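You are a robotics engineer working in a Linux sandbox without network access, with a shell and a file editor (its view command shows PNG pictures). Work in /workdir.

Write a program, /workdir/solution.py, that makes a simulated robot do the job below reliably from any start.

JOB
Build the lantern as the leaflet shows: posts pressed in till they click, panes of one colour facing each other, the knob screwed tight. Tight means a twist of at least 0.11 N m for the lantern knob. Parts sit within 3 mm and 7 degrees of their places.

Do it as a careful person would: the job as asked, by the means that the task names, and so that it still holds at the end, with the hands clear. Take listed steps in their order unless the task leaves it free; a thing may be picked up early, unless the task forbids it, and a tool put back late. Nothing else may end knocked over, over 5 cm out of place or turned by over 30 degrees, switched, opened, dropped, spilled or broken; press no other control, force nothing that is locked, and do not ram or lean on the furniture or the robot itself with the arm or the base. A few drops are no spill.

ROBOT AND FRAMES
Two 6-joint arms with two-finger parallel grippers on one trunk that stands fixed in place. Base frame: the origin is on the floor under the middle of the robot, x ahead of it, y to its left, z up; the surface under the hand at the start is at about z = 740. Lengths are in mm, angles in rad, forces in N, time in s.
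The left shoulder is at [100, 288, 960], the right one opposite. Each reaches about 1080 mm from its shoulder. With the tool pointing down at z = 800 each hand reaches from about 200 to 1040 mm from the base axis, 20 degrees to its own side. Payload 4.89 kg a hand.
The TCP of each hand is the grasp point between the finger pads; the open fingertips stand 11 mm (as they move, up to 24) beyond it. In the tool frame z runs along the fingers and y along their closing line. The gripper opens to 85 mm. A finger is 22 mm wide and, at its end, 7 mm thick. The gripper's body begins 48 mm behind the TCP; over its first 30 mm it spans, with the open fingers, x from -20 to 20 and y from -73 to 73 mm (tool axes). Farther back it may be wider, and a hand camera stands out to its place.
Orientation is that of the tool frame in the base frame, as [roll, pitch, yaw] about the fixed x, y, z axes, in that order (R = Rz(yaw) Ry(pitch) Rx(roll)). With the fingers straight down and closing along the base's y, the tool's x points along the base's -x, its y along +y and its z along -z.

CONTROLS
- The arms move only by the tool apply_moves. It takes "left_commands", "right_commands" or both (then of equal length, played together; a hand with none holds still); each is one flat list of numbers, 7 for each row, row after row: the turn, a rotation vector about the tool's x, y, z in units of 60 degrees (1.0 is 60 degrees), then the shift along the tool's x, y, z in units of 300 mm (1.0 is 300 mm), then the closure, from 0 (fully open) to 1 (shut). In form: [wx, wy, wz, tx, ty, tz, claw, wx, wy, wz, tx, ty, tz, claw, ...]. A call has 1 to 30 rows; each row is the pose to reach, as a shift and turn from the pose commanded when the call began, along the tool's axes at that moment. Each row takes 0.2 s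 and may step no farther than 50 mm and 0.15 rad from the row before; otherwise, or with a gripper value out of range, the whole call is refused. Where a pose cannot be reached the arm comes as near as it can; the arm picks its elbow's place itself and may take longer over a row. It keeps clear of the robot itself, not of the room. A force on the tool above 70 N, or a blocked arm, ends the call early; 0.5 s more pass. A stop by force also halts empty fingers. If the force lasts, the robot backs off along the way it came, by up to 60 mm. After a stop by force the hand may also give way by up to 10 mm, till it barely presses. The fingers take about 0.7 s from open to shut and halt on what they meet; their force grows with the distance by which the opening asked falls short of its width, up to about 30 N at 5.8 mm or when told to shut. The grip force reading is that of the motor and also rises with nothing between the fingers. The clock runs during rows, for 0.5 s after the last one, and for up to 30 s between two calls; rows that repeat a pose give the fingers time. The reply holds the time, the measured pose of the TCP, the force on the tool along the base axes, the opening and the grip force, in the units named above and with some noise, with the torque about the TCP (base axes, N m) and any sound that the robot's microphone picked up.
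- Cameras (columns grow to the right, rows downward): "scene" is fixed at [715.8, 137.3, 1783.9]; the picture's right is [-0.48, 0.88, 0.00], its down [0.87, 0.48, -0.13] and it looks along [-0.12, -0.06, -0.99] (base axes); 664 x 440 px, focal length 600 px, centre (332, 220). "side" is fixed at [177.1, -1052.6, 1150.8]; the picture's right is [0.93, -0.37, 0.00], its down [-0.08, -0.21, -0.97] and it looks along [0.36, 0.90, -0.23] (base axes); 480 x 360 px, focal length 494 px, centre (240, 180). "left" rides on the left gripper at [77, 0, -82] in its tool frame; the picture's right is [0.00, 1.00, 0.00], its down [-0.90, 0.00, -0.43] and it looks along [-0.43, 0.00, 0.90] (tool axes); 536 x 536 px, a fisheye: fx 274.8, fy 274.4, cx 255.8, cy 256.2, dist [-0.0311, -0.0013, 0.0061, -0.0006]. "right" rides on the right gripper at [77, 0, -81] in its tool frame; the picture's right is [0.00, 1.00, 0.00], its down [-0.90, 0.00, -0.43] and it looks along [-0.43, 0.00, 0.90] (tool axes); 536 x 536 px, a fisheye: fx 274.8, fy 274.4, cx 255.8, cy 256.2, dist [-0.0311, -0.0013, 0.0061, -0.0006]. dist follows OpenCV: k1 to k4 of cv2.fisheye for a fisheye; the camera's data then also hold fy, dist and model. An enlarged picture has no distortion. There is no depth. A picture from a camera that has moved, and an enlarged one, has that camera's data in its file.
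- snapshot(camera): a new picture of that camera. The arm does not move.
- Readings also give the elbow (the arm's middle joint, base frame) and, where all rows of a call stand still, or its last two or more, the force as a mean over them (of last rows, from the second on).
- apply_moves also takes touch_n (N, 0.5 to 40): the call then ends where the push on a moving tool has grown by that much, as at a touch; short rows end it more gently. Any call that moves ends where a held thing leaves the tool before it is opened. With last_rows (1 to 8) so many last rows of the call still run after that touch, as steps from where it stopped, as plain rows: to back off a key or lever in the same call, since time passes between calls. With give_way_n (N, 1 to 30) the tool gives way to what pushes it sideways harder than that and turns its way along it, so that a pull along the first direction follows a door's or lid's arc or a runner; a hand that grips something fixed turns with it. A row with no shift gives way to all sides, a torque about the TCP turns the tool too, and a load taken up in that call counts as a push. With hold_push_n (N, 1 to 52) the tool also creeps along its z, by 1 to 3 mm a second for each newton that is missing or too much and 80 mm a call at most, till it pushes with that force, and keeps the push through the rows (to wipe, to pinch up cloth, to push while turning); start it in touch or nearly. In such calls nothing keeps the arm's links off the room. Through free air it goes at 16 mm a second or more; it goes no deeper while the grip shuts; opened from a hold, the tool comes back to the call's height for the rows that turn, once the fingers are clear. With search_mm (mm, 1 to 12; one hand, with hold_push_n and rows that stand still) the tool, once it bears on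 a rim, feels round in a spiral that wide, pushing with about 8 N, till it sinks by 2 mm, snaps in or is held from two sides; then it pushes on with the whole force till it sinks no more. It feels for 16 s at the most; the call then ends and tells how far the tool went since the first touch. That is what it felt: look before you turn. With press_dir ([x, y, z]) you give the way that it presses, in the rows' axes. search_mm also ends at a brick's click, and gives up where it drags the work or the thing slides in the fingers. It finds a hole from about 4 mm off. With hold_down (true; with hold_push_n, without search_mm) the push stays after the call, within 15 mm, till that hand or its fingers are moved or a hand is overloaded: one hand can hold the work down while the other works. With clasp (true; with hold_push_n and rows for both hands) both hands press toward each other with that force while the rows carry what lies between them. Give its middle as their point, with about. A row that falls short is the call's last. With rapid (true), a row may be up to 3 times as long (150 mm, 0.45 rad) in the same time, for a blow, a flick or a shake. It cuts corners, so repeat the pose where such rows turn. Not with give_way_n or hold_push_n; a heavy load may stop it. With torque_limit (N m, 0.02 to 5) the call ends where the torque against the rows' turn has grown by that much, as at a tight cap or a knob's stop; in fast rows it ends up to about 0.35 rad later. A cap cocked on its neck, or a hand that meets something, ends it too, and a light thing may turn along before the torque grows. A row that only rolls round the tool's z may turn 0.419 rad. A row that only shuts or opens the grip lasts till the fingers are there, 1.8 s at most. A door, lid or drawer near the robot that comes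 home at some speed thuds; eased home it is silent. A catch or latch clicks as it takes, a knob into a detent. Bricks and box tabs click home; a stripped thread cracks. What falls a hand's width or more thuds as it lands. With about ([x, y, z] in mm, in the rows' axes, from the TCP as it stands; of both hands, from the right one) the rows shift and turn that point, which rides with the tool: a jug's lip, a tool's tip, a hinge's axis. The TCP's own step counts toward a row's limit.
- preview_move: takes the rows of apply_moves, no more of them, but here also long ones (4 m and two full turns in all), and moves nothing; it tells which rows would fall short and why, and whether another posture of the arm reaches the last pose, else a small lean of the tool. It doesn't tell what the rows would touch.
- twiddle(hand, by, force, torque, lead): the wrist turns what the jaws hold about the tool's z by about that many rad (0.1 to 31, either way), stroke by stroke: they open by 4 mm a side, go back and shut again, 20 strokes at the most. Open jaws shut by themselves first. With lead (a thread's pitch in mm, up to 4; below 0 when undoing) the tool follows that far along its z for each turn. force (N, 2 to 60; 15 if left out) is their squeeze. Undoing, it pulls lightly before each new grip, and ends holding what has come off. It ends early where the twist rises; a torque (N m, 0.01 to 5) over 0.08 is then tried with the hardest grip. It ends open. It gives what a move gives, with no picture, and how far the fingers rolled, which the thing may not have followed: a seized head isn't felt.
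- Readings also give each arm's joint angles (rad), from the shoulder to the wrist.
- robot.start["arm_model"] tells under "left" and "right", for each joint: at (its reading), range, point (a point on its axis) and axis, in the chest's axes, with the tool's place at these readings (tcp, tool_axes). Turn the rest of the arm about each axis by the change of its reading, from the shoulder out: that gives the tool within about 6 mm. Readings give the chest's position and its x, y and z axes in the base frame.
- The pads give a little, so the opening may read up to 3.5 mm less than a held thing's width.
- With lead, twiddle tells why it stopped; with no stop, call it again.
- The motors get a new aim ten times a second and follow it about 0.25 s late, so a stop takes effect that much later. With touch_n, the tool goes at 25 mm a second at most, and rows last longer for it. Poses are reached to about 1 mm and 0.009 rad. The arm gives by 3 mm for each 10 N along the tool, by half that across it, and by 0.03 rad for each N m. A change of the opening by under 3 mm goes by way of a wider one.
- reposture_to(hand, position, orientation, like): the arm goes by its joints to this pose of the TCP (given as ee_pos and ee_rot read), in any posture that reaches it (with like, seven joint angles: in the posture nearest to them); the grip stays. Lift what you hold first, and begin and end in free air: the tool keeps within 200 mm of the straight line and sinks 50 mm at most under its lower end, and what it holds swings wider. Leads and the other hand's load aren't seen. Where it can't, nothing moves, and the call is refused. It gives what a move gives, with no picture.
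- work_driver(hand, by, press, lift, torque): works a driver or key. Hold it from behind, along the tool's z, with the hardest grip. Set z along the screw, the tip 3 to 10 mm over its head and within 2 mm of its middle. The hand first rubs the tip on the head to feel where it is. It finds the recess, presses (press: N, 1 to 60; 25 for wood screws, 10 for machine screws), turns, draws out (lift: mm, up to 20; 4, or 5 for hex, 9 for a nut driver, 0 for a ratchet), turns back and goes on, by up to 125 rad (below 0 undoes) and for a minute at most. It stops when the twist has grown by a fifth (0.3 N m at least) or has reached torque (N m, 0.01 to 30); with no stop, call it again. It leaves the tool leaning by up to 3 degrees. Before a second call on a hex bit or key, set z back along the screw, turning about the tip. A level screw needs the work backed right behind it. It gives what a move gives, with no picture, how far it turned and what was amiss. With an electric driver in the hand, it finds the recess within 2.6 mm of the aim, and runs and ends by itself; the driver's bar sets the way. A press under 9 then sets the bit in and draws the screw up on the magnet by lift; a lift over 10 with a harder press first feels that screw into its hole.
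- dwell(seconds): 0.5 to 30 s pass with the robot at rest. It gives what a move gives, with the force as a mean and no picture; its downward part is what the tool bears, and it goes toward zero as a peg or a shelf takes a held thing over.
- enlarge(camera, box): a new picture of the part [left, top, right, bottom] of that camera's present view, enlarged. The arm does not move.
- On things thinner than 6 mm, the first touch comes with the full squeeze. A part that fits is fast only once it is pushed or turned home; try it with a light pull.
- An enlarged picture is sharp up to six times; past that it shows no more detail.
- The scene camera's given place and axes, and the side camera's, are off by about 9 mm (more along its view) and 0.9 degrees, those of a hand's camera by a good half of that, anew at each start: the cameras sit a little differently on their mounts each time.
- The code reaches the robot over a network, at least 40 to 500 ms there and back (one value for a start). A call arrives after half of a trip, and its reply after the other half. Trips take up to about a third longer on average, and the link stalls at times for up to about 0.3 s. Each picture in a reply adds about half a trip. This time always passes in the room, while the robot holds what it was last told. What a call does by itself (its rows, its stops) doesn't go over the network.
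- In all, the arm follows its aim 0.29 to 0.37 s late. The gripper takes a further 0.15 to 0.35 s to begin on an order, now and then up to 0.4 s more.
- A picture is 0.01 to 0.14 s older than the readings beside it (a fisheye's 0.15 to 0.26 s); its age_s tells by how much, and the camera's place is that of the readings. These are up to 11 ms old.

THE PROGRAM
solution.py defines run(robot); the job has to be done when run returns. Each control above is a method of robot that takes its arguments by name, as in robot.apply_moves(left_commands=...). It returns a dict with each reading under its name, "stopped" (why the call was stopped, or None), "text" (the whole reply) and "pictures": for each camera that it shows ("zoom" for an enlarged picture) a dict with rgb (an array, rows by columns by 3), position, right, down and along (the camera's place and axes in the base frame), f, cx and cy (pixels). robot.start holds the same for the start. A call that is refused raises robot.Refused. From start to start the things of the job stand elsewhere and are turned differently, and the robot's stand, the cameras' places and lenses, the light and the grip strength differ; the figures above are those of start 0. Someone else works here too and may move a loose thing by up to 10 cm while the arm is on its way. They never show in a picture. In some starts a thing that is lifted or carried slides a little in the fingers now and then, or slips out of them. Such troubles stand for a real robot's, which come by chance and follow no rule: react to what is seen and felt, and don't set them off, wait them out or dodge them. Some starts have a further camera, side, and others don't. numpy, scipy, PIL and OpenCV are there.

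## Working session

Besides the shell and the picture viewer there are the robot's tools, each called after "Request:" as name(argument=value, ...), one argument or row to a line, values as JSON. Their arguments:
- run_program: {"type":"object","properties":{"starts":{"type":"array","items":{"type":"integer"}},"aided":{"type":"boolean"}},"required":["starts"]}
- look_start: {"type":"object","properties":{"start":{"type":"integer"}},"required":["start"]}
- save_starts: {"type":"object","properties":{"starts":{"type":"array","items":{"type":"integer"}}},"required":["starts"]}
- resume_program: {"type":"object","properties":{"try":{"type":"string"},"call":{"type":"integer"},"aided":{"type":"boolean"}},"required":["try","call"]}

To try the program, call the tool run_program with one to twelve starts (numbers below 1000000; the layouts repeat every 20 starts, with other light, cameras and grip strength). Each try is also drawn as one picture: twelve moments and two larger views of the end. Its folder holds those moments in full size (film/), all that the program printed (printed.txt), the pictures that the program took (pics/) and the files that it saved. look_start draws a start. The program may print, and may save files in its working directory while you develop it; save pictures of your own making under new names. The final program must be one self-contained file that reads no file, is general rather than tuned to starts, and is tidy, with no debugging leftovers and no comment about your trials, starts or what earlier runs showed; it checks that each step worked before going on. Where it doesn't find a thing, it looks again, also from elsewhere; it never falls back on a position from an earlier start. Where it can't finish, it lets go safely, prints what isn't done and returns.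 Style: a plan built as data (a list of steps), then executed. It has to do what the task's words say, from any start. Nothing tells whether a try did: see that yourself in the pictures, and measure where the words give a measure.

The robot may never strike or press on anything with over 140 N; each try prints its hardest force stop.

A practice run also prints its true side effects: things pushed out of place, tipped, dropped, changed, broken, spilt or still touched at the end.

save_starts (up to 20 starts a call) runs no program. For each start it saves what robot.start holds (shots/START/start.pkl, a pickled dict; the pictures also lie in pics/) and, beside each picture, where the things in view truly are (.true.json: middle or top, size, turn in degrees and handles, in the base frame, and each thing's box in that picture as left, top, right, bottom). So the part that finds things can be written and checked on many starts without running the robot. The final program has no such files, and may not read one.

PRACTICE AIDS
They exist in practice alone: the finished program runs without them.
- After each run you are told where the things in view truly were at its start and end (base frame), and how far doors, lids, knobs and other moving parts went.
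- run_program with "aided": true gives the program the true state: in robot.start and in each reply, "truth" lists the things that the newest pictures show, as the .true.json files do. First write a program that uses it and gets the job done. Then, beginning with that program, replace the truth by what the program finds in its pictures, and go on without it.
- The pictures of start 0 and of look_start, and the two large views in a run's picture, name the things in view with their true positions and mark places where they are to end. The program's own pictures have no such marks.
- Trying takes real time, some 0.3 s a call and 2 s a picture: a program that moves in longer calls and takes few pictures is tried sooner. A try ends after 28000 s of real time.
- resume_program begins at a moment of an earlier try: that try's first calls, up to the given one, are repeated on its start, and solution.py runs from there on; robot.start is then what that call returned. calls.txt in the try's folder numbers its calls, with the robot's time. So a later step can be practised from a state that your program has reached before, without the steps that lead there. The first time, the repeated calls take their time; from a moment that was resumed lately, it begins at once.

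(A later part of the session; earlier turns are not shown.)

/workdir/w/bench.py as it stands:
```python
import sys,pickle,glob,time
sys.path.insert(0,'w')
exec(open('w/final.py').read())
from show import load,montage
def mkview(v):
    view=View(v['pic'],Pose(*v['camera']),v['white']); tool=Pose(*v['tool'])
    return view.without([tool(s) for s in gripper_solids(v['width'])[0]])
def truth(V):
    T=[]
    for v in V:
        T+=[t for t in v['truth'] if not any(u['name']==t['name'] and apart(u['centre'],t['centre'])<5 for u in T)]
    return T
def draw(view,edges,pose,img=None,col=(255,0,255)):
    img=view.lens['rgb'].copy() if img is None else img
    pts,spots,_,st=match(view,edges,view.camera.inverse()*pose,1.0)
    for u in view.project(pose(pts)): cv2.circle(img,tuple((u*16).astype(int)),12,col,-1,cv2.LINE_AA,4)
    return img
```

```bash
cd /workdir && for s in 0 1 2 3; do echo "=== $s"; sed -n '/^knob/,$p' runs/023_start$s/log.txt | grep -v "^      #" | cut -c1-210 | head -70; done; cat w/show.py
```

```text
=== 0
knob (#39 t=64.3)
  look right v15 q0.94 [731.2 -291.8 740.0 y-40.1] true(-0.2 +0.8 +0.0 y-3.9 t0)
!! knob: the knob slipped out of the fingers
    search r170 v19 | q0.54 [ 721. -331.  754.] t180 true([ 1. -1.  0.] t180)
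    search r70 v22 | q0.44 [ 722. -332.  754.] t180 true([0. 0. 0.] t180)
    carry #68 cost 4.5 open 43 lean 2.36 at [ 5.  0. 10.] tool [728.4 -319.6 767.2 y-118.2] lean 0.78 -> [479.9 -260.1 753.5 y45.0] tilt 1.57 tool [479.4 -260.6 767.7 y45.0]
  hold v24 q0.30 [-10.80 0.05 10.0 r[  -0.  -135.2   -0.1]] true(-10.5 -10.6 -18.6 y+0.3 t90)
  lowered True [-0.3  0.8 -0.5] true(-9.9 -8.9 -19.5 y+0.0 t90)
    search r170 v27
    search r170 v30
    rescue over # 97
  look right v32 q0.32 MISS [731.2 -291.8 740.0 y-40.1]
  survey v36 
     dish [482.9 212.8 740.0 y-0.0] true(+2.1 -0.8 +0.0 y-12.0 t0) 
     candle [477.3 68.9 740.0 y-0.0] true(+0.7 +1.1 +0.0 y+37.0 t0) 
     post [612.5 151.5 747.0 y8.6] true(-0.5 +0.5 +0.0 y-0.6 t0) 
     orange pane [601.5 301.4 745.0 y103.1] true(+0.5 +1.6 +0.0 y-0.1 t0) 
     green pane [646.3 311.8 745.0 y103.1] true(-0.3 +2.2 +0.0 y-0.1 t0) 
     frame [648.1 -161.3 740.0 y-24.9] true(-0.1 +1.3 +0.0 y-0.1 t0) 
     hood [481.3 -76.4 740.0 y-28.0] true(+0.7 +1.4 +0.0 y-0.0 t0) 
     knob [464.0 -263.5 740.0 y-0.0] true(+1.0 -1.5 -3.0 y-45.0 t90)
  look left v38 q0.36 MISS [464.0 -263.5 740.0 y-0.0]
  survey v42 
     dish [482.9 212.8 740.0 y-0.0] true(+2.1 -0.8 +0.0 y-12.0 t0) 
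     candle [477.3 68.9 740.0 y-0.0] true(+0.7 +1.1 +0.0 y+37.0 t0) 
     post [612.5 151.5 747.0 y8.6] true(-0.5 +0.5 +0.0 y-0.6 t0) 
     orange pane [601.5 301.4 745.0 y103.1] true(+0.5 +1.6 +0.0 y-0.1 t0) 
     green pane [646.3 311.8 745.0 y103.1] true(-0.3 +2.2 +0.0 y-0.1 t0) 
     frame [648.1 -161.3 740.0 y-24.9] true(-0.1 +1.3 +0.0 y-0.1 t0) 
     hood [481.3 -76.4 740.0 y-28.0] true(+0.7 +1.4 +0.0 y-0.0 t0) 
     knob NONE
  survey v46 
     dish [482.9 212.8 740.0 y-0.0] true(+2.1 -0.8 +0.0 y-12.0 t0) 
     candle [477.3 68.9 740.0 y-0.0] true(+0.7 +1.1 +0.0 y+37.0 t0) 
     post [612.5 151.5 747.0 y8.6] true(-0.5 +0.5 +0.0 y-0.6 t0) 
     orange pane [601.5 301.4 745.0 y103.1] true(+0.5 +1.6 +0.0 y-0.1 t0) 
     green pane [646.3 311.8 745.0 y103.1] true(-0.3 +2.2 +0.0 y-0.1 t0) 
     frame [648.1 -161.3 740.0 y-24.9] true(-0.1 +1.3 +0.0 y-0.1 t0) 
     hood [481.3 -76.4 740.0 y-28.0] true(+0.7 +1.4 +0.0 y-0.0 t0) 
     knob NONE
!! knob: the knob is not in sight
  survey v50 
     dish [482.9 212.8 740.0 y-0.0] true(+2.1 -0.8 +0.0 y-12.0 t0) 
     candle [477.3 68.9 740.0 y-0.0] true(+0.7 +1.1 +0.0 y+37.0 t0) 
     post [612.5 151.5 747.0 y8.6] true(-0.5 +0.5 +0.0 y-0.6 t0) 
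     orange pane [601.5 301.4 745.0 y103.1] true(+0.5 +1.6 +0.0 y-0.1 t0) 
     green pane [646.3 311.8 745.0 y103.1] true(-0.3 +2.2 +0.0 y-0.1 t0) 
     frame [648.1 -161.3 740.0 y-24.9] true(-0.1 +1.3 +0.0 y-0.1 t0) 
     hood [481.3 -76.4 740.0 y-28.0] true(+0.7 +1.4 +0.0 y-0.0 t0) 
     knob [461.7 -262.0 740.0 y-0.0] true(+3.3 -3.0 -3.0 y-45.0 t90)
  look right v52 q0.35 MISS [461.7 -262.0 740.0 y-0.0]
  survey v56 
     dish [482.9 212.8 740.0 y-0.0] true(+2.1 -0.8 +0.0 y-12.0 t0) 
     candle [477.3 68.9 740.0 y-0.0] true(+0.7 +1.1 +0.0 y+37.0 t0) 
     post [612.5 151.5 747.0 y8.6] true(-0.5 +0.5 +0.0 y-0.6 t0) 
     orange pane [601.5 301.4 745.0 y103.1] true(+0.5 +1.6 +0.0 y-0.1 t0) 
     green pane [646.3 311.8 745.0 y103.1] true(-0.3 +2.2 +0.0 y-0.1 t0) 
     frame [648.1 -161.3 740.0 y-24.9] true(-0.1 +1.3 +0.0 y-0.1 t0) 
     hood [481.3 -76.4 740.0 y-28.0] true(+0.7 +1.4 +0.0 y-0.0 t0) 
     knob NONE
  survey v60 
     dish [482.9 212.8 740.0 y-0.0] true(+2.1 -0.8 +0.0 y-12.0 t0) 
     candle [477.3 68.9 740.0 y-0.0] true(+0.7 +1.1 +0.0 y+37.0 t0) 
     post [612.5 151.5 747.0 y8.6] true(-0.5 +0.5 +0.0 y-0.6 t0) 
     orange pane [601.5 301.4 745.0 y103.1] true(+0.5 +1.6 +0.0 y-0.1 t0) 
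     green pane [646.3 311.8 745.0 y103.1] true(-0.3 +2.2 +0.0 y-0.1 t0) 
     frame [648.1 -161.3 740.0 y-24.9] true(-0.1 +1.3 +0.0 y-0.1 t0) 
     hood [481.3 -76.4 740.0 y-28.0] true(+0.7 +1.4 +0.0 y-0.0 t0) 
     knob NONE
!! knob: the knob is not in sight
=== 1
knob (#41 t=82.6)
  look left v15 q0.91 [485.7 -215.5 740.0 y-20.1] true(+0.3 -0.5 +0.0 y-29.9 t0)
!! knob: the knob slipped out of the fingers
    search r170 v19 | q0.30 [ 473. -200.  754.] t90 true([1. 1. 0.] t90)
    search r70 v22 | q0.27 [ 473. -199.  754.] t90 true([1. 0. 0.] t90)
    carry #71 cost 2.1 open 43 lean 1.57 at [ 0.  0. 18.] tool [470.3 -196.3 766.5 y-45.8] lean 0.00 -> [469.0 -225.0 753.5 y-0.0] tilt 1.57 tool [451.0 -225.0 766.5 y-0.0]
  hold v24 q0.65 [-18.00 0.03 13.1 r[ -0.  -92.8   0.1]] true(-13.4 +0.0 -19.2 y+2.0 t87)
  lowered True [-0.   0.3 -0.8] true(-13.0 +0.0 -19.5 y+3.0 t87)
    search r170 v27 | q0.24 [ 454. -224.  754.] t90 true([ 1. -1. -0.] t90)
    search r70 v30 | q0.27 [ 454. -225.  754.] t90 true([ 1. -0. -0.] t90)
    carry #97 cost 3.4 open 43 lean 0.8 at [ 5.  0. 19.] tool [440.1 -223.8 767.8 y-3.5] lean 0.77 -> [486.1 -215.8 740.0 y-140.1] tilt 0.00 tool [475.1 -225.0 768.1 y-140.1]
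!! standing up the knob: the left hand cannot reach [ 402. -221.  807.]
    search r170 v33 | q0.27 [ 457. -224.  754.] t90 true([-2. -1. -0.] t90)
    search r70 v36 | q0.28 [ 454. -225.  754.] t90 true([ 1.  0. -0.] t90)
    carry #113 cost 3.4 open 43 lean 0.8 at [ 5.  0. 19.] tool [440.1 -224.7 767.8 y-3.2] lean 0.77 -> [486.1 -215.8 740.0 y-140.1] tilt 0.00 tool [475.1 -225.0 768.1 y-140.1]
!! standing up the knob: the left hand cannot reach [ 402. -223.  807.]
    search r170 v39 | q0.29 [ 457. -224.  754.] t90 true([-2. -1. -0.] t90)
    search r70 v42 | q0.28 [ 454. -225.  754.] t90 true([ 1. -0. -0.] t90)
    carry #130 cost 3.4 open 43 lean 0.8 at [ 5.  0. 19.] tool [440.2 -224.0 767.8 y-2.4] lean 0.77 -> [486.1 -215.8 740.0 y-140.1] tilt 0.00 tool [475.1 -225.0 768.1 y-140.1]
!! standing up the knob: the left hand cannot reach [ 402. -222.  807.]
    search r170 v45 | q0.27 [ 457. -224.  754.] t90 true([-2. -1. -0.] t90)
    search r70 v48 | q0.28 [ 454. -225.  754.] t90 true([ 1. -0. -0.] t90)
    carry #145 cost 3.4 open 43 lean 0.8 at [ 5.  0. 19.] tool [440.2 -224.0 767.8 y-2.8] lean 0.77 -> [486.1 -215.8 740.0 y-140.1] tilt 0.00 tool [475.1 -225.0 768.1 y-140.1]
!! standing up the knob: the left hand cannot reach [ 402. -222.  807.]
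    search r170 v51 | q0.26 [ 457. -224.  754.] t90 true([-2. -1. -0.] t90)
    search r70 v54 | q0.28 [ 454. -225.  754.] t90 true([ 1. -0. -0.] t90)
    carry #160 cost 3.4 open 43 lean 0.8 at [ 5.  0. 19.] tool [440.2 -223.9 767.8 y-2.9] lean 0.77 -> [486.1 -215.8 740.0 y-140.1] tilt 0.00 tool [475.1 -225.0 768.1 y-140.1]
!! standing up the knob: the left hand cannot reach [ 402. -222.  807.]
    rescue over # 163
  look left v56 q0.32 MISS [485.7 -215.5 740.0 y-20.1]
  survey v60 
     dish [739.3 115.8 740.0 y-0.0] true(+1.7 -1.8 +0.0 y+38.0 t0) 
     candle [465.1 152.9 740.0 y-0.0] true(+0.9 +2.1 +0.0 y-35.0 t0) 
     post [509.0 257.0 747.0 y-9.2] true(-1.0 +0.0 +0.0 y+0.2 t0) 
     orange pane [633.9 373.1 745.0 y76.5] true(+0.1 +0.9 +0.0 y-0.5 t0) 
     green pane [589.2 383.9 745.0 y76.5] true(-0.2 +1.1 +0.0 y-0.5 t0) 
     frame [751.3 -126.6 740.0 y-20.9] true(-0.3 +1.6 +0.0 y-0.1 t0) 
     hood [495.6 -81.0 740.0 y-29.8] true(+0.4 -0.0 +0.0 y-0.2 t0) 
     knob [454.4 -222.6 740.0 y-0.0] true(+0.6 -2.4 -5.0 y-2.0 t90)
  look left v62 q0.41 MISS [454.4 -222.6 740.0 y-0.0]
  survey v66 
     dish [739.3 115.8 740.0 y-0.0] true(+1.7 -1.8 +0.0 y+38.0 t0) 
     candle [465.1 152.9 740.0 y-0.0] true(+0.9 +2.1 +0.0 y-35.0 t0) 
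     post [509.0 257.0 747.0 y-9.2] true(-1.0 +0.0 +0.0 y+0.2 t0) 
     orange pane [633.9 373.1 745.0 y76.5] true(+0.1 +0.9 +0.0 y-0.5 t0) 
     green pane [589.2 383.9 745.0 y76.5] true(-0.2 +1.1 +0.0 y-0.5 t0) 
     frame [751.3 -126.6 740.0 y-20.9] true(-0.3 +1.6 +0.0 y-0.1 t0) 
     hood [495.6 -81.0 740.0 y-29.8] true(+0.4 -0.0 +0.0 y-0.2 t0) 
     knob NONE
  survey v70 
     dish [739.3 115.8 740.0 y-0.0] true(+1.7 -1.8 +0.0 y+38.0 t0) 
     candle [465.1 152.9 740.0 y-0.0] true(+0.9 +2.1 +0.0 y-35.0 t0) 
     post [509.0 257.0 747.0 y-9.2] true(-1.0 +0.0 +0.0 y+0.2 t0) 
     orange pane [633.9 373.1 745.0 y76.5] true(+0.1 +0.9 +0.0 y-0.5 t0) 
     green pane [589.2 383.9 745.0 y76.5] true(-0.2 +1.1 +0.0 y-0.5 t0) 
     frame [751.3 -126.6 740.0 y-20.9] true(-0.3 +1.6 +0.0 y-0.1 t0) 
     hood [495.6 -81.0 740.0 y-29.8] true(+0.4 -0.0 +0.0 y-0.2 t0) 
     knob NONE
!! knob: the knob is not in sight
  survey v74 
     dish [739.3 115.8 740.0 y-0.0] true(+1.7 -1.8 +0.0 y+38.0 t0) 
     candle [465.1 152.9 740.0 y-0.0] true(+0.9 +2.1 +0.0 y-35.0 t0) 
     post [509.0 257.0 747.0 y-9.2] true(-1.0 +0.0 +0.0 y+0.2 t0) 
     orange pane [633.9 373.1 745.0 y76.5] true(+0.1 +0.9 +0.0 y-0.5 t0) 
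     green pane [589.2 383.9 745.0 y76.5] true(-0.2 +1.1 +0.0 y-0.5 t0) 
     frame [751.3 -126.6 740.0 y-20.9] true(-0.3 +1.6 +0.0 y-0.1 t0) 
     hood [495.6 -81.0 740.0 y-29.8] true(+0.4 -0.0 +0.0 y-0.2 t0) 
     knob [454.4 -222.7 740.0 y-0.0] true(+0.6 -2.3 -5.0 y-2.0 t90)
  look left v76 q0.40 MISS [454.4 -222.7 740.0 y-0.0]
  survey v80 
=== 2
knob (#40 t=65.1)
  look left v15 q0.91 [557.2 32.8 740.0 y-20.1] true(-0.2 +0.2 +0.0 y+17.1 t0)
!! knob: the knob slipped out of the fingers
    search r170 v19 | q0.24 [556.  32. 754.] t0 true([-1.  1.  0.] t0)
    search r170 v22 | q0.26 [797.  54. 754.] t90 true([-242.  -21.    0.] t0) | q0.21 [555.  33. 754.] t0 true([-0. -0.  0.] t0) | q0.18 [808.  80. 754.] t180 true([-253.  -47.    0.] t0)
    search r70 v25 | q0.19 [801.  77. 754.] t90 true([-246.  -44.    0.] t0)
    search r70 v28 | q0.19 [793.  69. 754.] t90 true([-238.  -36.    0.] t0)
    rescue over # 84
  look left v29 q0.93 [556.0 33.1 740.0 y-0.0] true(-1.0 -0.1 +0.0 y-20.0 t0)
  took v30 q0.87 [556.6 32.9 740.0 y-0.0] w 26.9 hold [-0.50 0.00 32.0 r[0. 0. 0.]]
  hold v31 q0.48 [-0.42 -0.16 33.6 r[0.  0.1 0. ]] true(-1.5 -0.2 +1.1 y-20.1 t0)
  lowered True [-0.1 -0.1 -1.2] true(-1.6 +0.1 +0.0 y-20.0 t0)
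press in the first post (#98 t=225.2)
  look left v32 q0.74 [664.3 163.4 747.0 y-6.1] true(-0.3 -0.4 +0.0 y+0.1 t0)
!! press in the first post: the post slipped out of the fingers
    search r170 v36
    search r70 v39
    carry #123 cost 1.5 open 32 lean 0 at [ 0.  0. 70.] tool [654.6 162.5 838.9 y-5.1] lean 0.00 -> [664.3 163.8 747.0 y173.9] tilt 0.00 tool [664.3 163.8 830.0 y-6.1]
  hold v41 q0.94 [1.48 0.04 82.2 r[  -2.2    0.3 -180. ]] true(-0.4 +0.1 +0.9 y+1.3 t1)
  lowered True [ 1.6 -0.6 -1.6] true(-0.3 -0.8 +0.0 y+0.1 t0)
    search r170 v44
    search r170 v47
    search r70 v50
    rescue over # 154
  look left v51 q0.72 [664.8 163.4 747.0 y-6.1] true(-0.8 -0.4 +0.0 y+0.1 t0)
  took v52 q0.83 [664.7 163.3 747.0 y-6.1] w 15.9 hold [-0.30 0.00 76.4 r[0. 0. 0.]]
  hold v53 q0.84 [1.90 0.13 77.2 r[-0.   1.5  0. ]] true(+2.1 +1.0 +0.5 y+0.0 t0)
  lantern v54 q0.85 [668.2 35.0 740.0 y8.9] moved 0.2 true(-0.2 +0.0 +0.0 y+0.1 t0) 
  lowered True [-0.3  0.2 -1.4] true(-0.0 -0.0 +0.0 y+0.1 t0)
  lantern v55 q0.85 [668.5 35.1 740.0 y9.0] moved 0.3 true(-0.5 -0.1 +0.0 y+0.0 t0) 
  confirm v56 q0.93 [-0.   0.3] true(-0.3 -0.1 +0.0 y+0.0 t0)
press in the second post (#172 t=379.7)
  look left v57 q0.74 [710.1 158.8 747.0 y-6.1] true(-0.1 +0.2 +0.0 y+0.1 t0)
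!! press in the second post: the post slipped out of the fingers
    search r170 v61
    search r170 v64 | q0.19 [707. 120. 762.] t89 true([  4.   6. -14.] t90)
    search r70 v67 | q0.19 [775. 194. 755.] t102 true([-19. -38.  51.] t0)
    carry #203 cost 2.1 open 32 lean 0 at [ 0.  0. 70.] tool [754.3 154.6 838.2 y-31.7] lean 0.00 -> [710.2 158.8 747.0 y-6.1] tilt 0.00 tool [710.2 158.8 830.0 y-6.1]
  hold v69 q0.89 [-1.58 0.32 91.3 r[-0.1  0.4 -0. ]] true(-1.5 +0.3 +0.9 y+0.4 t1)
  lowered True [ 0.7  0.  -0.7] true(-0.2 +0.2 +0.0 y+0.1 t1)
    search r170 v72 | q0.39 [710. 125. 754.] t91 true([ 0. -1. -6.] t90) | q0.27 [652. 150. 755.] t98 true([1. 0. 0.] t98)
    search r70 v75 | q0.71 [710. 124. 748.] t90 true([-0. -0.  0.] t90) | q0.55 [652. 150. 757.] t95 true([ 1.  0. -2.] t98)
!! standing up the post: there is no room to take it
    search r170 v78 | q0.47 [710. 124. 748.] t90 true([-0. -0.  0.] t90) | q0.27 [653. 150. 755.] t98 true([ 0.  0. -0.] t98)
    search r70 v81 | q0.69 [711. 124. 748.] t90 true([-1. -0. -0.] t90) | q0.56 [653. 150. 755.] t98 true([0. 0. 0.] t98)
!! standing up the post: there is no room to take it
    search r170 v84 | q0.46 [710. 124. 748.] t90 true([-0. -0. -0.] t90) | q0.27 [653. 150. 755.] t98 true([0. 0. 0.] t98)
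    search r70 v87 | q0.69 [711. 124. 748.] t90 true([-1. -0. -0.] t90) | q0.53 [653. 150. 755.] t98 true([-0.  0.  0.] t98)
!! standing up the post: there is no room to take it
    search r170 v90 | q0.27 [652. 150. 755.] t98 true([1. 0. 0.] t98)
    search r70 v93 | q0.54 [711. 124. 749.] t90 true([-1. -0. -1.] t90) | q0.46 [652. 150. 755.] t98 true([1. 0. 0.] t98)
!! standing up the post: there is no room to take it
    search r170 v96 | q0.28 [652. 150. 755.] t98 true([1. 0. 0.] t98)
    search r70 v99 | q0.54 [711. 124. 748.] t90 true([-1. -0. -0.] t90) | q0.49 [653. 150. 754.] t98 true([0. 0. 1.] t98)
!! standing up the post: there is no room to take it
    rescue over # 300
  look left v100 q0.20 MISS [710.1 158.8 747.0 y-6.1]
  look left v101 q0.15 MISS [755.5 154.5 747.0 y-6.1]
  look left v102 q0.16 MISS [801.2 149.6 747.0 y-6.1]
  survey v106 
     dish [805.4 65.6 740.0 y-0.0] true(-1.4 +0.4 +0.0 y-45.0 t0) 
     candle [515.9 170.2 740.0 y-0.0] true(-0.9 -0.2 +0.0 y-25.0 t0) 
     post [792.9 127.9 747.0 y-36.3] true(-3.9 -7.9 +0.0 y+0.3 t10) 
     orange pane [610.1 307.8 745.0 y106.2] true(-0.1 +1.2 +0.0 y-0.2 t0) 
     green pane [654.3 320.7 745.0 y106.2] true(-0.3 +1.3 +0.0 y-0.2 t0) 
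     frame [750.3 -194.6 740.0 y-26.2] true(+1.7 -0.4 +0.0 y+0.2 t0) 
     hood [536.7 -122.8 740.0 y-3.8] true(+0.3 +0.8 +0.0 y-0.2 t0) 
     knob [556.0 33.1 740.0 y-0.0] true(-1.0 -0.1 +0.0 y-20.0 t0)
  look left v107 q0.28 MISS [792.9 127.9 747.0 y-36.3]
  look left v108 q0.17 MISS [755.8 155.1 747.0 y-36.3]
=== 3
knob (#43 t=75.8)
  look left v15 q0.95 [497.4 -178.1 740.0 y-20.1] true(-0.4 +0.1 +0.0 y-17.9 t0)
!! knob: the knob slipped out of the fingers
    search r170 v19 | q0.16 [ 498. -354.  754.] t90 true([ 0. -9. -2.] t71)
!! standing up the knob: the left hand cannot reach [ 474. -346.  940.]
!! standing up the knob: the left hand cannot reach [ 478. -178. 1040.]
    search r170 v22 | q0.19 [ 498. -354.  754.] t90 true([-0. -9. -2.] t71)
!! standing up the knob: the left hand cannot reach [ 474. -346.  940.]
    search r170 v25 | q0.21 [ 498. -356.  754.] t90 true([ 0. -7. -2.] t71)
!! standing up the knob: the left hand cannot reach [ 474. -348.  940.]
!! standing up the knob: the left hand cannot reach [ 478. -178. 1040.]
    search r170 v28 | q0.16 [ 498. -353.  754.] t90 true([  0. -10.  -2.] t71)
!! standing up the knob: the left hand cannot reach [ 474. -346.  940.]
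    rescue over # 107
!! knob: the left hand cannot reach [ 497. -178.  883.]
!! knob: the left hand cannot reach [ 497. -178.  883.]
!! knob: the left hand cannot reach [ 497. -178.  883.]
!! FAILED knob
take the hands away (#116 t=266.1)
!! take the hands away: the left hand cannot reach [ 480.  539. 1070.]
import sys,pickle,cv2,numpy as np
def montage(ims,n,size=380,out='w/a.png'):
    o=[]
    for t,im in ims:
        im=cv2.resize(np.ascontiguousarray(im[...,::-1]),(size,size),interpolation=cv2.INTER_AREA); cv2.putText(im,t,(4,14),0,.5,(0,0,255),1); o.append(im)
    while len(o)%n: o.append(o[0]*0)
    cv2.imwrite(out,np.vstack([np.hstack(o[k:k+n]) for k in range(0,len(o),n)]))
def load(run):
    D=pickle.load(open(f'runs/{run}/views.pkl','rb'))
    for v in D['views']: v['pic']['rgb']=cv2.imdecode(v['pic']['rgb'],1)
    return D
if __name__=='__main__':
    V=load(sys.argv[1])['views']
    if len(sys.argv)<3: print([(i,v['tag']) for i,v in enumerate(V)])
    else: montage([(f"{i} {V[int(i)]['tag']}",V[int(i)]['pic']['rgb']) for i in sys.argv[4:]],int(sys.argv[2]),int(sys.argv[3]))
```

```bash
cd /workdir && python3 w/show.py 023_start2 3 420 59 60 61 62 63 64 65 66 67 && cat w/drops.py | head -40; cat w/t9.py
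```

```text
exec(open('w/bench.py').read())
def drops(run):
    V=load(run)['views']; out=[]
    for i,v in enumerate(V):
        if v['tag']=='drop_test' and V[i-1]['tag']=='lookout': out.append(i)
    lines=[l for l in open(f'runs/{run}/printed.txt') if l.startswith('DROP') and 'None' not in l]
    res=[]
    for i,l in zip(out,lines):
        j=i
        while j<len(V) and V[j]['tag']=='drop_test': j+=1
        res.append((l.strip(),V[i-2:i],V[i:j]))
    return res,len(out),len(lines)
if sys.argv[0].endswith('drops.py'):
    import re
    ims=[]
    for s in range(10):
        r,a,b=drops(f'021_start{s}'); print(s,a,b)
        for l,far,near in r:
            t=int(re.search(r"'tilt', (\d+)",l).group(1))
            if t>5 and (sys.argv[1] in l):
                ims+= [cv2.putText(cv2.resize(near[k]['pic']['rgb'],(250,250),interpolation=cv2.INTER_AREA),f'{s} t{t}',(3,14),0,.5,(255,0,255)) for k in (0,1)][:int(sys.argv[2])]
    ims+=[ims[0]*0]*(-len(ims)%6)
    cv2.imwrite('w/a.png',np.vstack([np.hstack(ims[i:i+6]) for i in range(0,len(ims),6)])[...,::-1])
exec(open('w/drops.py').read())
import re
def job(a):
    s,k=a
    l,far,near=drops(f'021_start{s}')[0][k]
    part=[p for p in LOOSE_PARTS if l.startswith('DROP '+p.name)][0]
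    if part.name not in sys.argv[1] or part not in TUMBLES: return
    n=[float(x) for x in re.findall(r'-?\d+\.?\d*',l)]
    src=np.array(n[2:5]); c=np.array([n[2]+n[5],n[3]+n[6],740+n[7]]); tilt=n[8]
    t0=time.time()
    N=[mkview(v) for v in near]
    F=search_fallen(N,part,c,50); mid=part.middle
    t1=time.time()-t0
    d=lambda r:f"q{r[1]:.2f} e{(r[0](mid)-c).round(1)} t{np.degrees(r[0].tilt):.0f}"
    other=[f for f in F if np.linalg.norm(f[0](mid)-F[0][0](mid))>8 or abs(f[0].tilt-F[0][0].tilt)>.2]
    print(s,k,part.name,'tilt',tilt,'|',d(F[0]),'| next',d(other[0]) if other else '','%.0fs'%t1,flush=True)
import multiprocessing as mp,os
jobs=[(s,k) for s in range(10) for k in range([9,9,10,10,9,7,9,8,7,10][s])]
ps=[mp.Process(target=lambda i=i:[job(j) for j in jobs[i::os.cpu_count()]]) for i in range(os.cpu_count())]
[p.start() for p in ps];[p.join() for p in ps]
```

View /workdir/w/a.png

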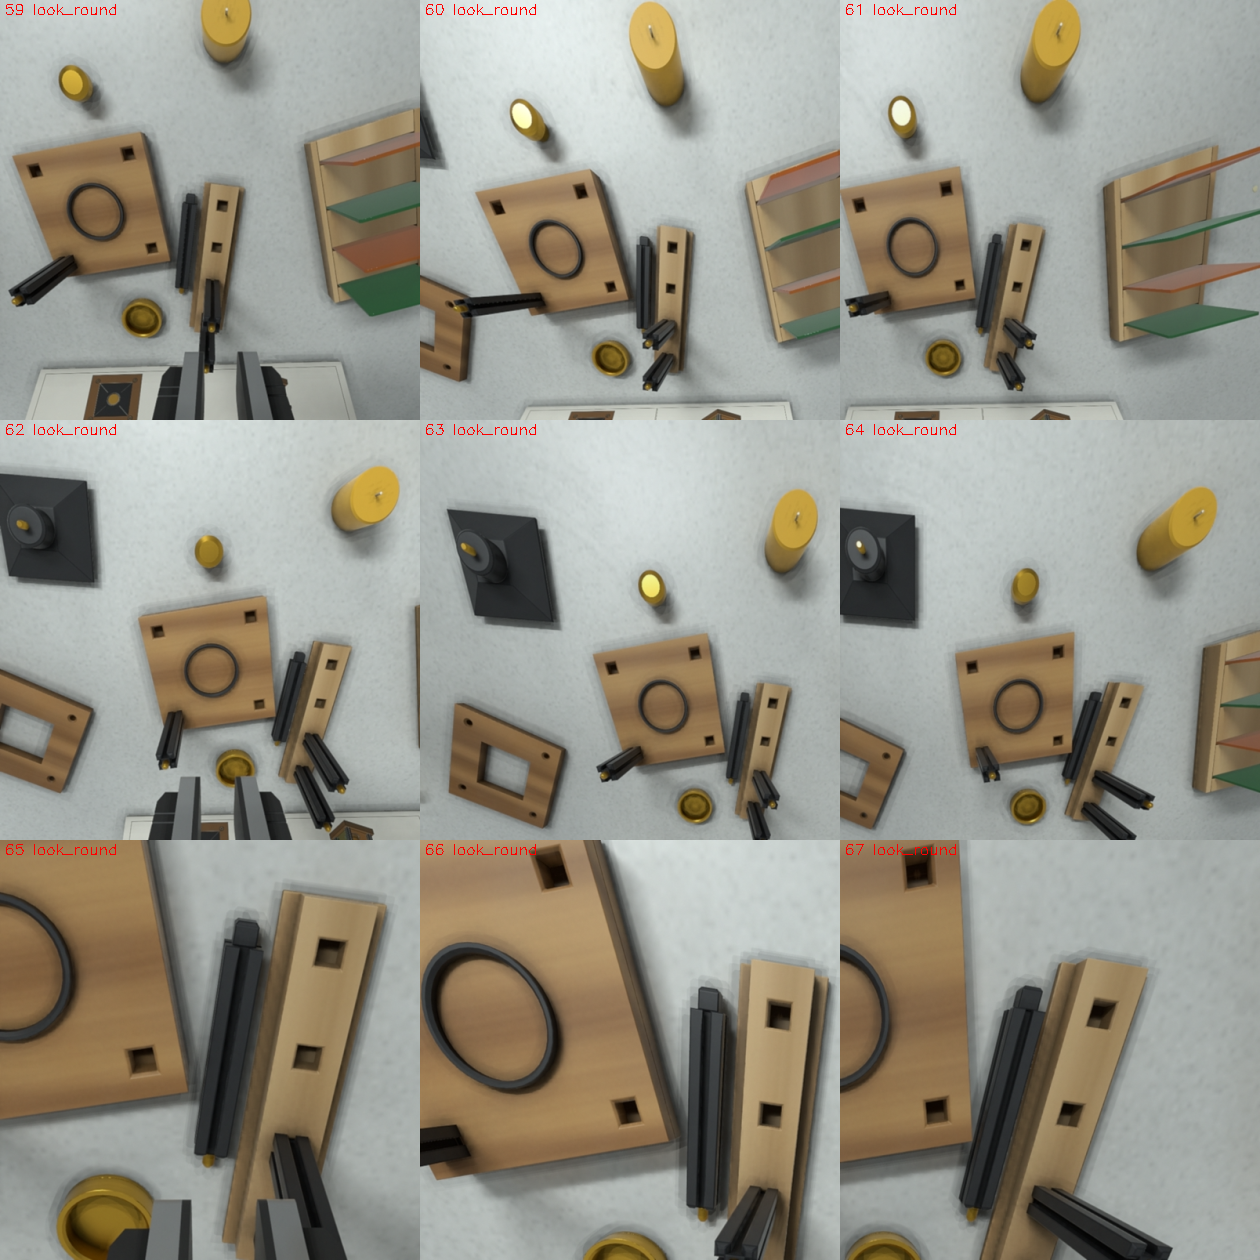

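```bash
cd /workdir && ls runs | sed 's/_.*//' | sort | uniq -c | tr '\n' ' '; echo; grep -l "slipped" runs/0{0,1}*/printed.txt runs/020*/printed.txt runs/022*/printed.txt 2>/dev/null | while read f; do echo "$f: $(grep -h slipped $f | tr '\n' '|' | cut -c1-150) END: $(grep -h -E 'Not done|is built' $f | cut -c1-70)"; done
```

```text
      1 002       1 003       1 004       1 005       2 006      12 007       2 008       1 009       1 010       2 011       2 012       9 013       9 014       2 015       8 016       1 017       1 018      12 019      12 020      10 021      12 022       4 023 
runs/015_start42/printed.txt: press in the fourth post: the post slipped out of the fingers| END: Not done: press in the fourth post; slide in the first orange pane; sl
runs/019_start44/printed.txt: screw the knob tight: the knob slipped out of the fingers| END: Not done: screw the knob tight
runs/019_start46/printed.txt: screw the knob tight: the knob slipped out of the fingers| END: Not done: screw the knob tight
runs/019_start50/printed.txt: screw the knob tight: the knob slipped out of the fingers| END: Not done: screw the knob tight
runs/019_start54/printed.txt: screw the knob tight: the knob slipped out of the fingers| END: Not done: screw the knob tight
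runs/019_start55/printed.txt: screw the knob tight: the knob slipped out of the fingers| END: Not done: screw the knob tight
runs/019_start59/printed.txt: screw the knob tight: the knob slipped out of the fingers| END: Not done: screw the knob tight
runs/020_start64/printed.txt: slide in the second green pane, facing it: the green pane slipped out of the fingers| END: Not done: slide in the second green pane, facing it; lay the frame on 
runs/020_start71/printed.txt: lay the frame on the posts: the frame slipped out of the fingers|set the hood into the frame: the hood slipped out of the fingers| END: The lantern is built.
runs/022_start79/printed.txt: slide in the first green pane: the green pane slipped out of the fingers| END: The lantern is built.
runs/022_start80/printed.txt: set the hood into the frame: the hood slipped out of the fingers| END: The lantern is built.
runs/022_start81/printed.txt: set the dish into the ring: the dish slipped out of the fingers| END: The lantern is built.
```

```bash
cd /workdir && cat w/bench.py; cat w/t11.py; grep -h DROP runs/021_start*/printed.txt | cut -c1-150 | sort | awk '{print}' | head -100
```

```text
import sys,pickle,glob,time
sys.path.insert(0,'w')
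exec(open('w/final.py').read())
from show import load,montage
def mkview(v):
    view=View(v['pic'],Pose(*v['camera']),v['white']); tool=Pose(*v['tool'])
    return view.without([tool(s) for s in gripper_solids(v['width'])[0]])
def truth(V):
    T=[]
    for v in V:
        T+=[t for t in v['truth'] if not any(u['name']==t['name'] and apart(u['centre'],t['centre'])<5 for u in T)]
    return T
def draw(view,edges,pose,img=None,col=(255,0,255)):
    img=view.lens['rgb'].copy() if img is None else img
    pts,spots,_,st=match(view,edges,view.camera.inverse()*pose,1.0)
    for u in view.project(pose(pts)): cv2.circle(img,tuple((u*16).astype(int)),12,col,-1,cv2.LINE_AA,4)
    return img
exec(open('w/bench.py').read())
import json,os,multiprocessing as mp
class R:
    Refused=Exception
def world(s):
    r=R(); r.start=pickle.load(open(f'shots/{s}/start.pkl','rb')); B=Builder(r); T=[]
    for f in glob.glob(f'shots/{s}/pics/*.true.json'):
        d=json.load(open(f)); d=d if isinstance(d,list) else d.get('things',d)
        T+=[t for t in d if not any(u['name']==t['name'] and apart(u['centre'],t['centre'])<5 for u in T)]
    g=lambda n:[t for t in T if t['name'].endswith(n)]
    P=lambda t,z=TABLE:Pose([*t['centre'][:2],z],spin(np.radians(t['yaw'])))
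    B.base=P(g('base')[0])
    for part,n in((PANE_RACK,'pane'),(POST_RACK,'post')):
        c=np.array(sorted(t['centre'] for t in g(n))); assert len(c)==4
        B.racks[part]=Pose([*c.mean(0)[:2],TABLE],spin(np.arctan2(*(c[-1]-c[0])[1::-1])))
    for part in (FRAME,HOOD,KNOB): B.sightings[part]=[P(g(part.name)[0])]
    return B
def show(w): return '  none    ' if w[0]==np.inf else f"{w[0]:4.1f}/{w[1].lean:.1f}{'s' if w[1].opening==32 and w[1].entering is not w[1].closing else ' '} "
def panes(s):
    B=world(s); B.hand=B.hands[0]; rack=B.racks[PANE_RACK]
    B.built=[(POST,place(x,y,16)) for x in(-48,48) for y in(-48,48)]
    slot=lambda k:rack*Pose([SLOTS[k],0,5],spin(QUARTER))
    out=f'{s:2d} y{np.degrees(rack.yaw):4.0f} '
    def lean(k,a,z=22.5): return rack*Pose([SLOTS[k],0,z],turn([0,a,0])@spin(QUARTER))
    def ramp(sg): return rack*Pose([sg*167,0,1.5],turn([0,-sg*1.25,0])@spin(QUARTER))
    for k,others,pose in ((0,(1,2,3),lean(0,.54)),(2,(1,3),lean(2,.54)),(2,(1,3),lean(2,-.54)),(1,(3,),lean(1,1.06)),(3,(1,),lean(3,-1.06)),(0,(1,2,3),ramp(-1)),(3,(1,),ramp(1)),(1,(3,),lean(1,-1.57,26.5)),(3,(),lean(3,-1.57,26.5)),(2,(1,3),slot(2).nudged(np.array([8,0,0,0,-.24,0]),ORANGE.solid[0]))):
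        B.sightings[ORANGE]=[slot(j) for j in others]
        r=Rescue(B,ORANGE,slot(k)); w=r.best_way(pose,r.at_home)
        out+=show(w) if w[0]<np.inf else f'  drag{len(r.halfway_poses(pose))}   '
    print(out,flush=True)
def posts(s):
    B=world(s); rack=B.racks[POST_RACK]; rng=np.random.default_rng(s)
    B.sightings[ORANGE]=[B.racks[PANE_RACK]*Pose([x,0,5],spin(QUARTER)) for x in SLOTS]
    out=f'{s:2d} '
    for part in [POST]*7+[KNOB]*3:
        k=rng.integers(4); slot=lambda k:rack*Pose([SLOTS[k],0,7])
        home=slot(k) if part is POST else B.sightings[KNOB][0]
        B.sightings[POST]=[slot(j) for j in range(k+1,4)]
        while 1:
            pose=Pose([*(home.p[:2]+rng.normal(0,60,2)),TABLE+part.width/2],spin(rng.uniform(0,6.28))@turn([0,1.57 if part is POST or rng.random()<.4 else 3.14,0]))*Pose(-part.middle)
            from scipy.spatial import cKDTree
            if cKDTree(B.obstacles(home)).query(filling(part,pose))[0].min()>4: break
        B.hand=min(B.hands,key=lambda h:h.stretch(Pose(pose.p+130*UP,pointing_down(0))))
        r=Rescue(B,part,home); w=r.best_way(pose,r.at_home)
        if w[0]==np.inf:
            P=r.halfway_poses(pose); w=r.best_way(pose,lambda p:P[:4]); out+=f'h{len(P)}'
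        else: out+='  '
        out+=show(w)
    print(out,flush=True)
def work(js):
    for j in js:
        try: globals()[sys.argv[1]](j)
        except (AssertionError,IndexError): pass
ps=[mp.Process(target=work,args=(range(i,20,2),)) for i in range(2)]
[p.start() for p in ps];[p.join() for p in ps]
DROP candle 4 9 [ 409. -283.  740.] (array([  5., -11.]), 29.0, 'tilt', 0, 'yaw', -92.0, [740.0, 799.0])
DROP candle 4 9 [483. 169. 740.] (array([7., 1.]), 29.0, 'tilt', 0, 'yaw', 109.0, [740.0, 799.0])
DROP candle 6 11 [ 446. -170.  740.] (array([  2., -24.]), 29.0, 'tilt', 0, 'yaw', 147.0, [740.0, 799.0])
DROP candle 6 11 [382. 207. 740.] (array([-25.,  -1.]), 29.0, 'tilt', 0, 'yaw', -125.0, [740.0, 799.0])
DROP candle 6 11 [479.  69. 740.] (array([8., 1.]), 29.0, 'tilt', 0, 'yaw', -144.0, [740.0, 799.0])
DROP candle 7 12 [ 454. -193.  740.] (array([ 1., -1.]), 29.0, 'tilt', 0, 'yaw', 120.0, [740.0, 799.0])
DROP candle 7 12 [516. 170. 740.] (array([-1., -1.]), 29.0, 'tilt', 0, 'yaw', 55.0, [740.0, 799.0])
DROP candle 8 13 [466. 155. 740.] (array([ 8., -9.]), 20.0, 'tilt', 90, 'yaw', -103.0, [737.0, 783.0])
DROP candle 9 13 [374. -63. 740.] (array([-21.,  22.]), 29.0, 'tilt', 0, 'yaw', -53.0, [740.0, 799.0])
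DROP dish 4 9 [530. -55. 740.] (array([-1., -1.]), 8.0, 'tilt', 0, 'yaw', 59.0, [740.0, 756.0])
DROP dish 5 10 [692. 220. 740.] (array([ 2., -1.]), 8.0, 'tilt', 0, 'yaw', 32.0, [740.0, 756.0])
DROP dish 6 11 [386. 124. 740.] (array([0., 1.]), 8.0, 'tilt', 0, 'yaw', -91.0, [740.0, 756.0])
DROP dish 6 11 [564. 122. 740.] (array([ 0., -0.]), 8.0, 'tilt', 0, 'yaw', -7.0, [740.0, 756.0])
DROP dish 6 11 [740. 114. 740.] (array([0., 2.]), 8.0, 'tilt', 0, 'yaw', 32.0, [740.0, 756.0])
DROP dish 7 12 [485. 212. 740.] (array([-0., -1.]), 8.0, 'tilt', 0, 'yaw', -107.0, [740.0, 756.0])
DROP dish 8 13 [ 591. -157.  740.] (array([-3., 15.]), 8.0, 'tilt', 0, 'yaw', 100.0, [740.0, 756.0])
DROP dish 8 13 [ 597. -212.  740.] (array([-2.,  7.]), 8.0, 'tilt', 0, 'yaw', -71.0, [740.0, 756.0])
DROP dish 8 13 [803.  66. 740.] (array([-10.,  -8.]), 8.0, 'tilt', 0, 'yaw', 48.0, [740.0, 756.0])
DROP dish 9 13 [463. 166. 740.] (array([ 31., -26.]), 8.0, 'tilt', 0, 'yaw', -149.0, [740.0, 756.0])
DROP green pane 10 14 [743. 347. 745.] (array([ 45., -23.]), 20.0, 'tilt', 112, 'yaw', -74.0, [740.0, 780.0])
DROP green pane 5 10 [559. 325. 745.] (array([50.,  5.]), 17.0, 'tilt', 108, 'yaw', -86.0, [740.0, 774.0])
DROP green pane 5 10 [634. 353. 745.] (array([-20., -14.]), 65.0, 'tilt', 31, 'yaw', -54.0, [762.0, 848.0])
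DROP green pane 6 11 [560. 231. 745.] (array([25.,  1.]), 65.0, 'tilt', 31, 'yaw', -87.0, [763.0, 848.0])
DROP green pane 6 11 [573. 278. 745.] (array([-24.,  -2.]), 65.0, 'tilt', 31, 'yaw', -85.0, [762.0, 848.0])
DROP green pane 6 11 [589. 386. 745.] (array([ 36., -10.]), 53.0, 'tilt', 54, 'yaw', -104.0, [763.0, 824.0])
DROP green pane 7 12 [467. 319. 745.] (array([-25.,  -1.]), 65.0, 'tilt', 31, 'yaw', -86.0, [763.0, 848.0])
DROP green pane 7 12 [611. 243. 745.] (array([-40.,  -6.]), 48.0, 'tilt', 61, 'yaw', -80.0, [763.0, 813.0])
DROP green pane 7 12 [736. 334. 745.] (array([-1.,  3.]), 54.0, 'tilt', 0, 'yaw', -76.0, [745.0, 843.0])
DROP green pane 8 13 [735. 336. 745.] (array([ 1., -1.]), 63.0, 'tilt', 15, 'yaw', -77.0, [744.0, 862.0])
DROP green pane 9 14 [603. 247. 745.] (array([18., 16.]), 65.0, 'tilt', 31, 'yaw', -53.0, [762.0, 848.0])
DROP green pane 9 14 [655. 322. 745.] (array([-24.,  -9.]), 66.0, 'tilt', 31, 'yaw', -74.0, [762.0, 849.0])
DROP green pane 9 14 [709. 406. 745.] (array([38., 29.]), 17.0, 'tilt', 109, 'yaw', -54.0, [740.0, 775.0])
DROP hood 10 14 [496. -24. 740.] (array([-55.,  41.]), 29.0, 'tilt', 0, 'yaw', -58.0, [740.0, 798.0])
DROP hood 4 9 [ 367. -175.  740.] (array([9., 4.]), 29.0, 'tilt', 0, 'yaw', -62.0, [740.0, 798.0])
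DROP hood 4 9 [487. -44. 740.] (array([-10.,  16.]), 29.0, 'tilt', 0, 'yaw', -10.0, [740.0, 798.0])
DROP hood 5 10 [ 477. -129.  740.] (array([2., 1.]), 29.0, 'tilt', 0, 'yaw', -120.0, [740.0, 798.0])
DROP hood 6 11 [ 538. -122.  740.] (array([ 0., -1.]), 29.0, 'tilt', 0, 'yaw', 86.0, [740.0, 798.0])
DROP hood 6 11 [665. 110. 740.] (array([  3., -17.]), 29.0, 'tilt', 0, 'yaw', -86.0, [740.0, 798.0])
DROP hood 7 12 [ 562. -196.  740.] (array([ 26., -28.]), 29.0, 'tilt', 0, 'yaw', 61.0, [740.0, 798.0])
DROP hood 7 12 [482. -76. 740.] (array([-1.,  1.]), 29.0, 'tilt', 0, 'yaw', 62.0, [740.0, 798.0])
DROP hood 8 13 [ 456. -202.  740.] (array([-3., -1.]), 29.0, 'tilt', 0, 'yaw', 117.0, [740.0, 798.0])
DROP hood 8 13 [496. -81. 740.] (array([ 2., -3.]), 29.0, 'tilt', 0, 'yaw', -122.0, [740.0, 798.0])
DROP knob 10 14 [ 478. -248.  740.] (array([-10.,  31.]), 14.0, 'tilt', 0, 'yaw', 47.0, [740.0, 768.0])
DROP knob 4 9 [ 486. -216.  740.] (array([-0., -0.]), 14.0, 'tilt', 0, 'yaw', -66.0, [740.0, 768.0])
DROP knob 4 9 [558.  33. 740.] (array([ 0., -2.]), 14.0, 'tilt', 0, 'yaw', -17.0, [740.0, 768.0])
DROP knob 5 10 [ 344. -281.  740.] (array([-6., 60.]), 14.0, 'tilt', 180, 'yaw', 70.0, [740.0, 768.0])
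DROP knob 6 11 [ 578. -100.  740.] (array([-2., -1.]), 14.0, 'tilt', 0, 'yaw', -34.0, [740.0, 768.0])
DROP knob 6 11 [467.  50. 740.] (array([-0., -0.]), 14.0, 'tilt', 0, 'yaw', -136.0, [740.0, 768.0])
DROP knob 8 13 [ 469. -247.  740.] (array([-4.,  1.]), 14.0, 'tilt', 0, 'yaw', 18.0, [740.0, 768.0])
DROP knob 8 13 [ 497. -178.  740.] (array([-60., -63.]), 14.0, 'tilt', 90, 'yaw', 122.0, [735.0, 772.0])
DROP knob 8 13 [ 732. -291.  740.] (array([-19., -50.]), 14.0, 'tilt', 180, 'yaw', 161.0, [740.0, 768.0])
DROP knob 8 13 [684.  16. 740.] (array([ 2., -2.]), 14.0, 'tilt', 0, 'yaw', -63.0, [740.0, 768.0])
DROP orange pane 10 14 [567. 236. 745.] (array([-39.,  -2.]), 72.0, 'tilt', 17, 'yaw', -80.0, [765.0, 860.0])
DROP orange pane 4 9 [606. 234. 745.] (array([-1.,  0.]), 54.0, 'tilt', 2, 'yaw', -87.0, [745.0, 843.0])
DROP orange pane 5 10 [513. 324. 745.] (array([-39.,  -2.]), 53.0, 'tilt', 54, 'yaw', -86.0, [763.0, 824.0])
DROP orange pane 5 10 [543. 397. 745.] (array([-49.,  14.]), 17.0, 'tilt', 108, 'yaw', -103.0, [740.0, 773.0])
DROP orange pane 5 10 [602. 303. 745.] (array([23.,  6.]), 65.0, 'tilt', 31, 'yaw', -77.0, [763.0, 848.0])
DROP orange pane 6 11 [474. 318. 745.] (array([-24.,  -1.]), 65.0, 'tilt', 31, 'yaw', -90.0, [762.0, 848.0])
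DROP orange pane 6 11 [671. 380. 745.] (array([-30., -23.]), 53.0, 'tilt', 54, 'yaw', -55.0, [763.0, 824.0])
DROP orange pane 7 12 [566. 218. 745.] (array([31., 23.]), 53.0, 'tilt', 54, 'yaw', -53.0, [763.0, 824.0])
DROP orange pane 7 12 [610. 309. 745.] (array([ 1., -2.]), 54.0, 'tilt', 0, 'yaw', -74.0, [745.0, 843.0])
DROP orange pane 7 12 [633. 375. 745.] (array([25., -6.]), 65.0, 'tilt', 31, 'yaw', -104.0, [763.0, 848.0])
DROP orange pane 8 13 [515. 228. 745.] (array([38.,  3.]), 53.0, 'tilt', 54, 'yaw', -87.0, [763.0, 824.0])
DROP orange pane 8 13 [567. 219. 745.] (array([-1., -0.]), 54.0, 'tilt', 0, 'yaw', -53.0, [745.0, 843.0])
DROP orange pane 8 13 [597. 326. 745.] (array([-1.,  2.]), 54.0, 'tilt', 0, 'yaw', -55.0, [745.0, 843.0])
DROP orange pane 9 14 [513. 323. 745.] (array([-0.,  2.]), 54.0, 'tilt', 0, 'yaw', -86.0, [745.0, 843.0])
DROP orange pane 9 14 [618. 283. 745.] (array([26.,  1.]), 65.0, 'tilt', 31, 'yaw', -85.0, [762.0, 848.0])
DROP orange pane 9 14 [699. 335. 745.] (array([-37., -13.]), 53.0, 'tilt', 54, 'yaw', -74.0, [763.0, 824.0])
DROP post 5 10 [508. 258. 747.] (array([-0., -1.]), 66.0, 'tilt', 0, 'yaw', -99.0, [747.0, 866.0])
DROP post 5 10 [556. 175. 747.] (array([0., 1.]), 66.0, 'tilt', 0, 'yaw', -99.0, [747.0, 866.0])
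DROP post 5 10 [596. 124. 747.] (array([-1.,  1.]), 66.0, 'tilt', 0, 'yaw', -90.0, [747.0, 866.0])
DROP post 6 11 [405. 108. 747.] (array([-2., -0.]), 66.0, 'tilt', 0, 'yaw', -81.0, [747.0, 866.0])
DROP post 6 11 [450. 116. 747.] (array([-1.,  0.]), 66.0, 'tilt', 0, 'yaw', -80.0, [747.0, 866.0])
DROP post 6 11 [505.  70. 747.] (array([ 0., -1.]), 66.0, 'tilt', 0, 'yaw', -70.0, [747.0, 866.0])
DROP post 6 11 [550. 124. 747.] (array([-1.,  1.]), 66.0, 'tilt', 0, 'yaw', -90.0, [747.0, 866.0])
DROP post 6 11 [612. 151. 747.] (array([-43., -30.]), 8.0, 'tilt', 90, 'yaw', 87.0, [740.0, 756.0])
DROP post 6 11 [644. 234. 747.] (array([ 1., -0.]), 66.0, 'tilt', 0, 'yaw', -89.0, [747.0, 866.0])
DROP post 6 11 [658. 158. 747.] (array([11., -1.]), 68.0, 'tilt', 13, 'yaw', -82.0, [748.0, 868.0])
DROP post 7 12 [373. 157. 747.] (array([-0.,  0.]), 66.0, 'tilt', 0, 'yaw', -86.0, [747.0, 866.0])
DROP post 7 12 [553. 200. 747.] (array([23., 60.]), 17.0, 'tilt', 97, 'yaw', 138.0, [739.0, 775.0])
DROP post 7 12 [553. 250. 747.] (array([1., 0.]), 66.0, 'tilt', 0, 'yaw', -97.0, [747.0, 866.0])
DROP post 7 12 [601. 167. 747.] (array([0., 2.]), 66.0, 'tilt', 0, 'yaw', -99.0, [747.0, 866.0])
DROP post 8 12 [419. 158. 747.] (array([ 44., -56.]), 34.0, 'tilt', 79, 'yaw', -142.0, [753.0, 794.0])
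DROP post 8 12 [548.  83. 747.] (array([-35.,  24.]), 59.0, 'tilt', 0, 'yaw', -73.0, [740.0, 859.0])
DROP post 8 12 [598. 194. 747.] (array([-87., -63.]), 9.0, 'tilt', 91, 'yaw', 71.0, [740.0, 758.0])
DROP post 8 12 [598. 235. 747.] (array([  48., -103.]), 8.0, 'tilt', 90, 'yaw', -116.0, [740.0, 756.0])
DROP post 8 12 [664. 164. 747.] (array([-16., -76.]), 35.0, 'tilt', 83, 'yaw', -81.0, [760.0, 791.0])
DROP post 8 12 [710. 159. 747.] (array([-10.,  21.]), 24.0, 'tilt', 109, 'yaw', 84.0, [736.0, 791.0])
```

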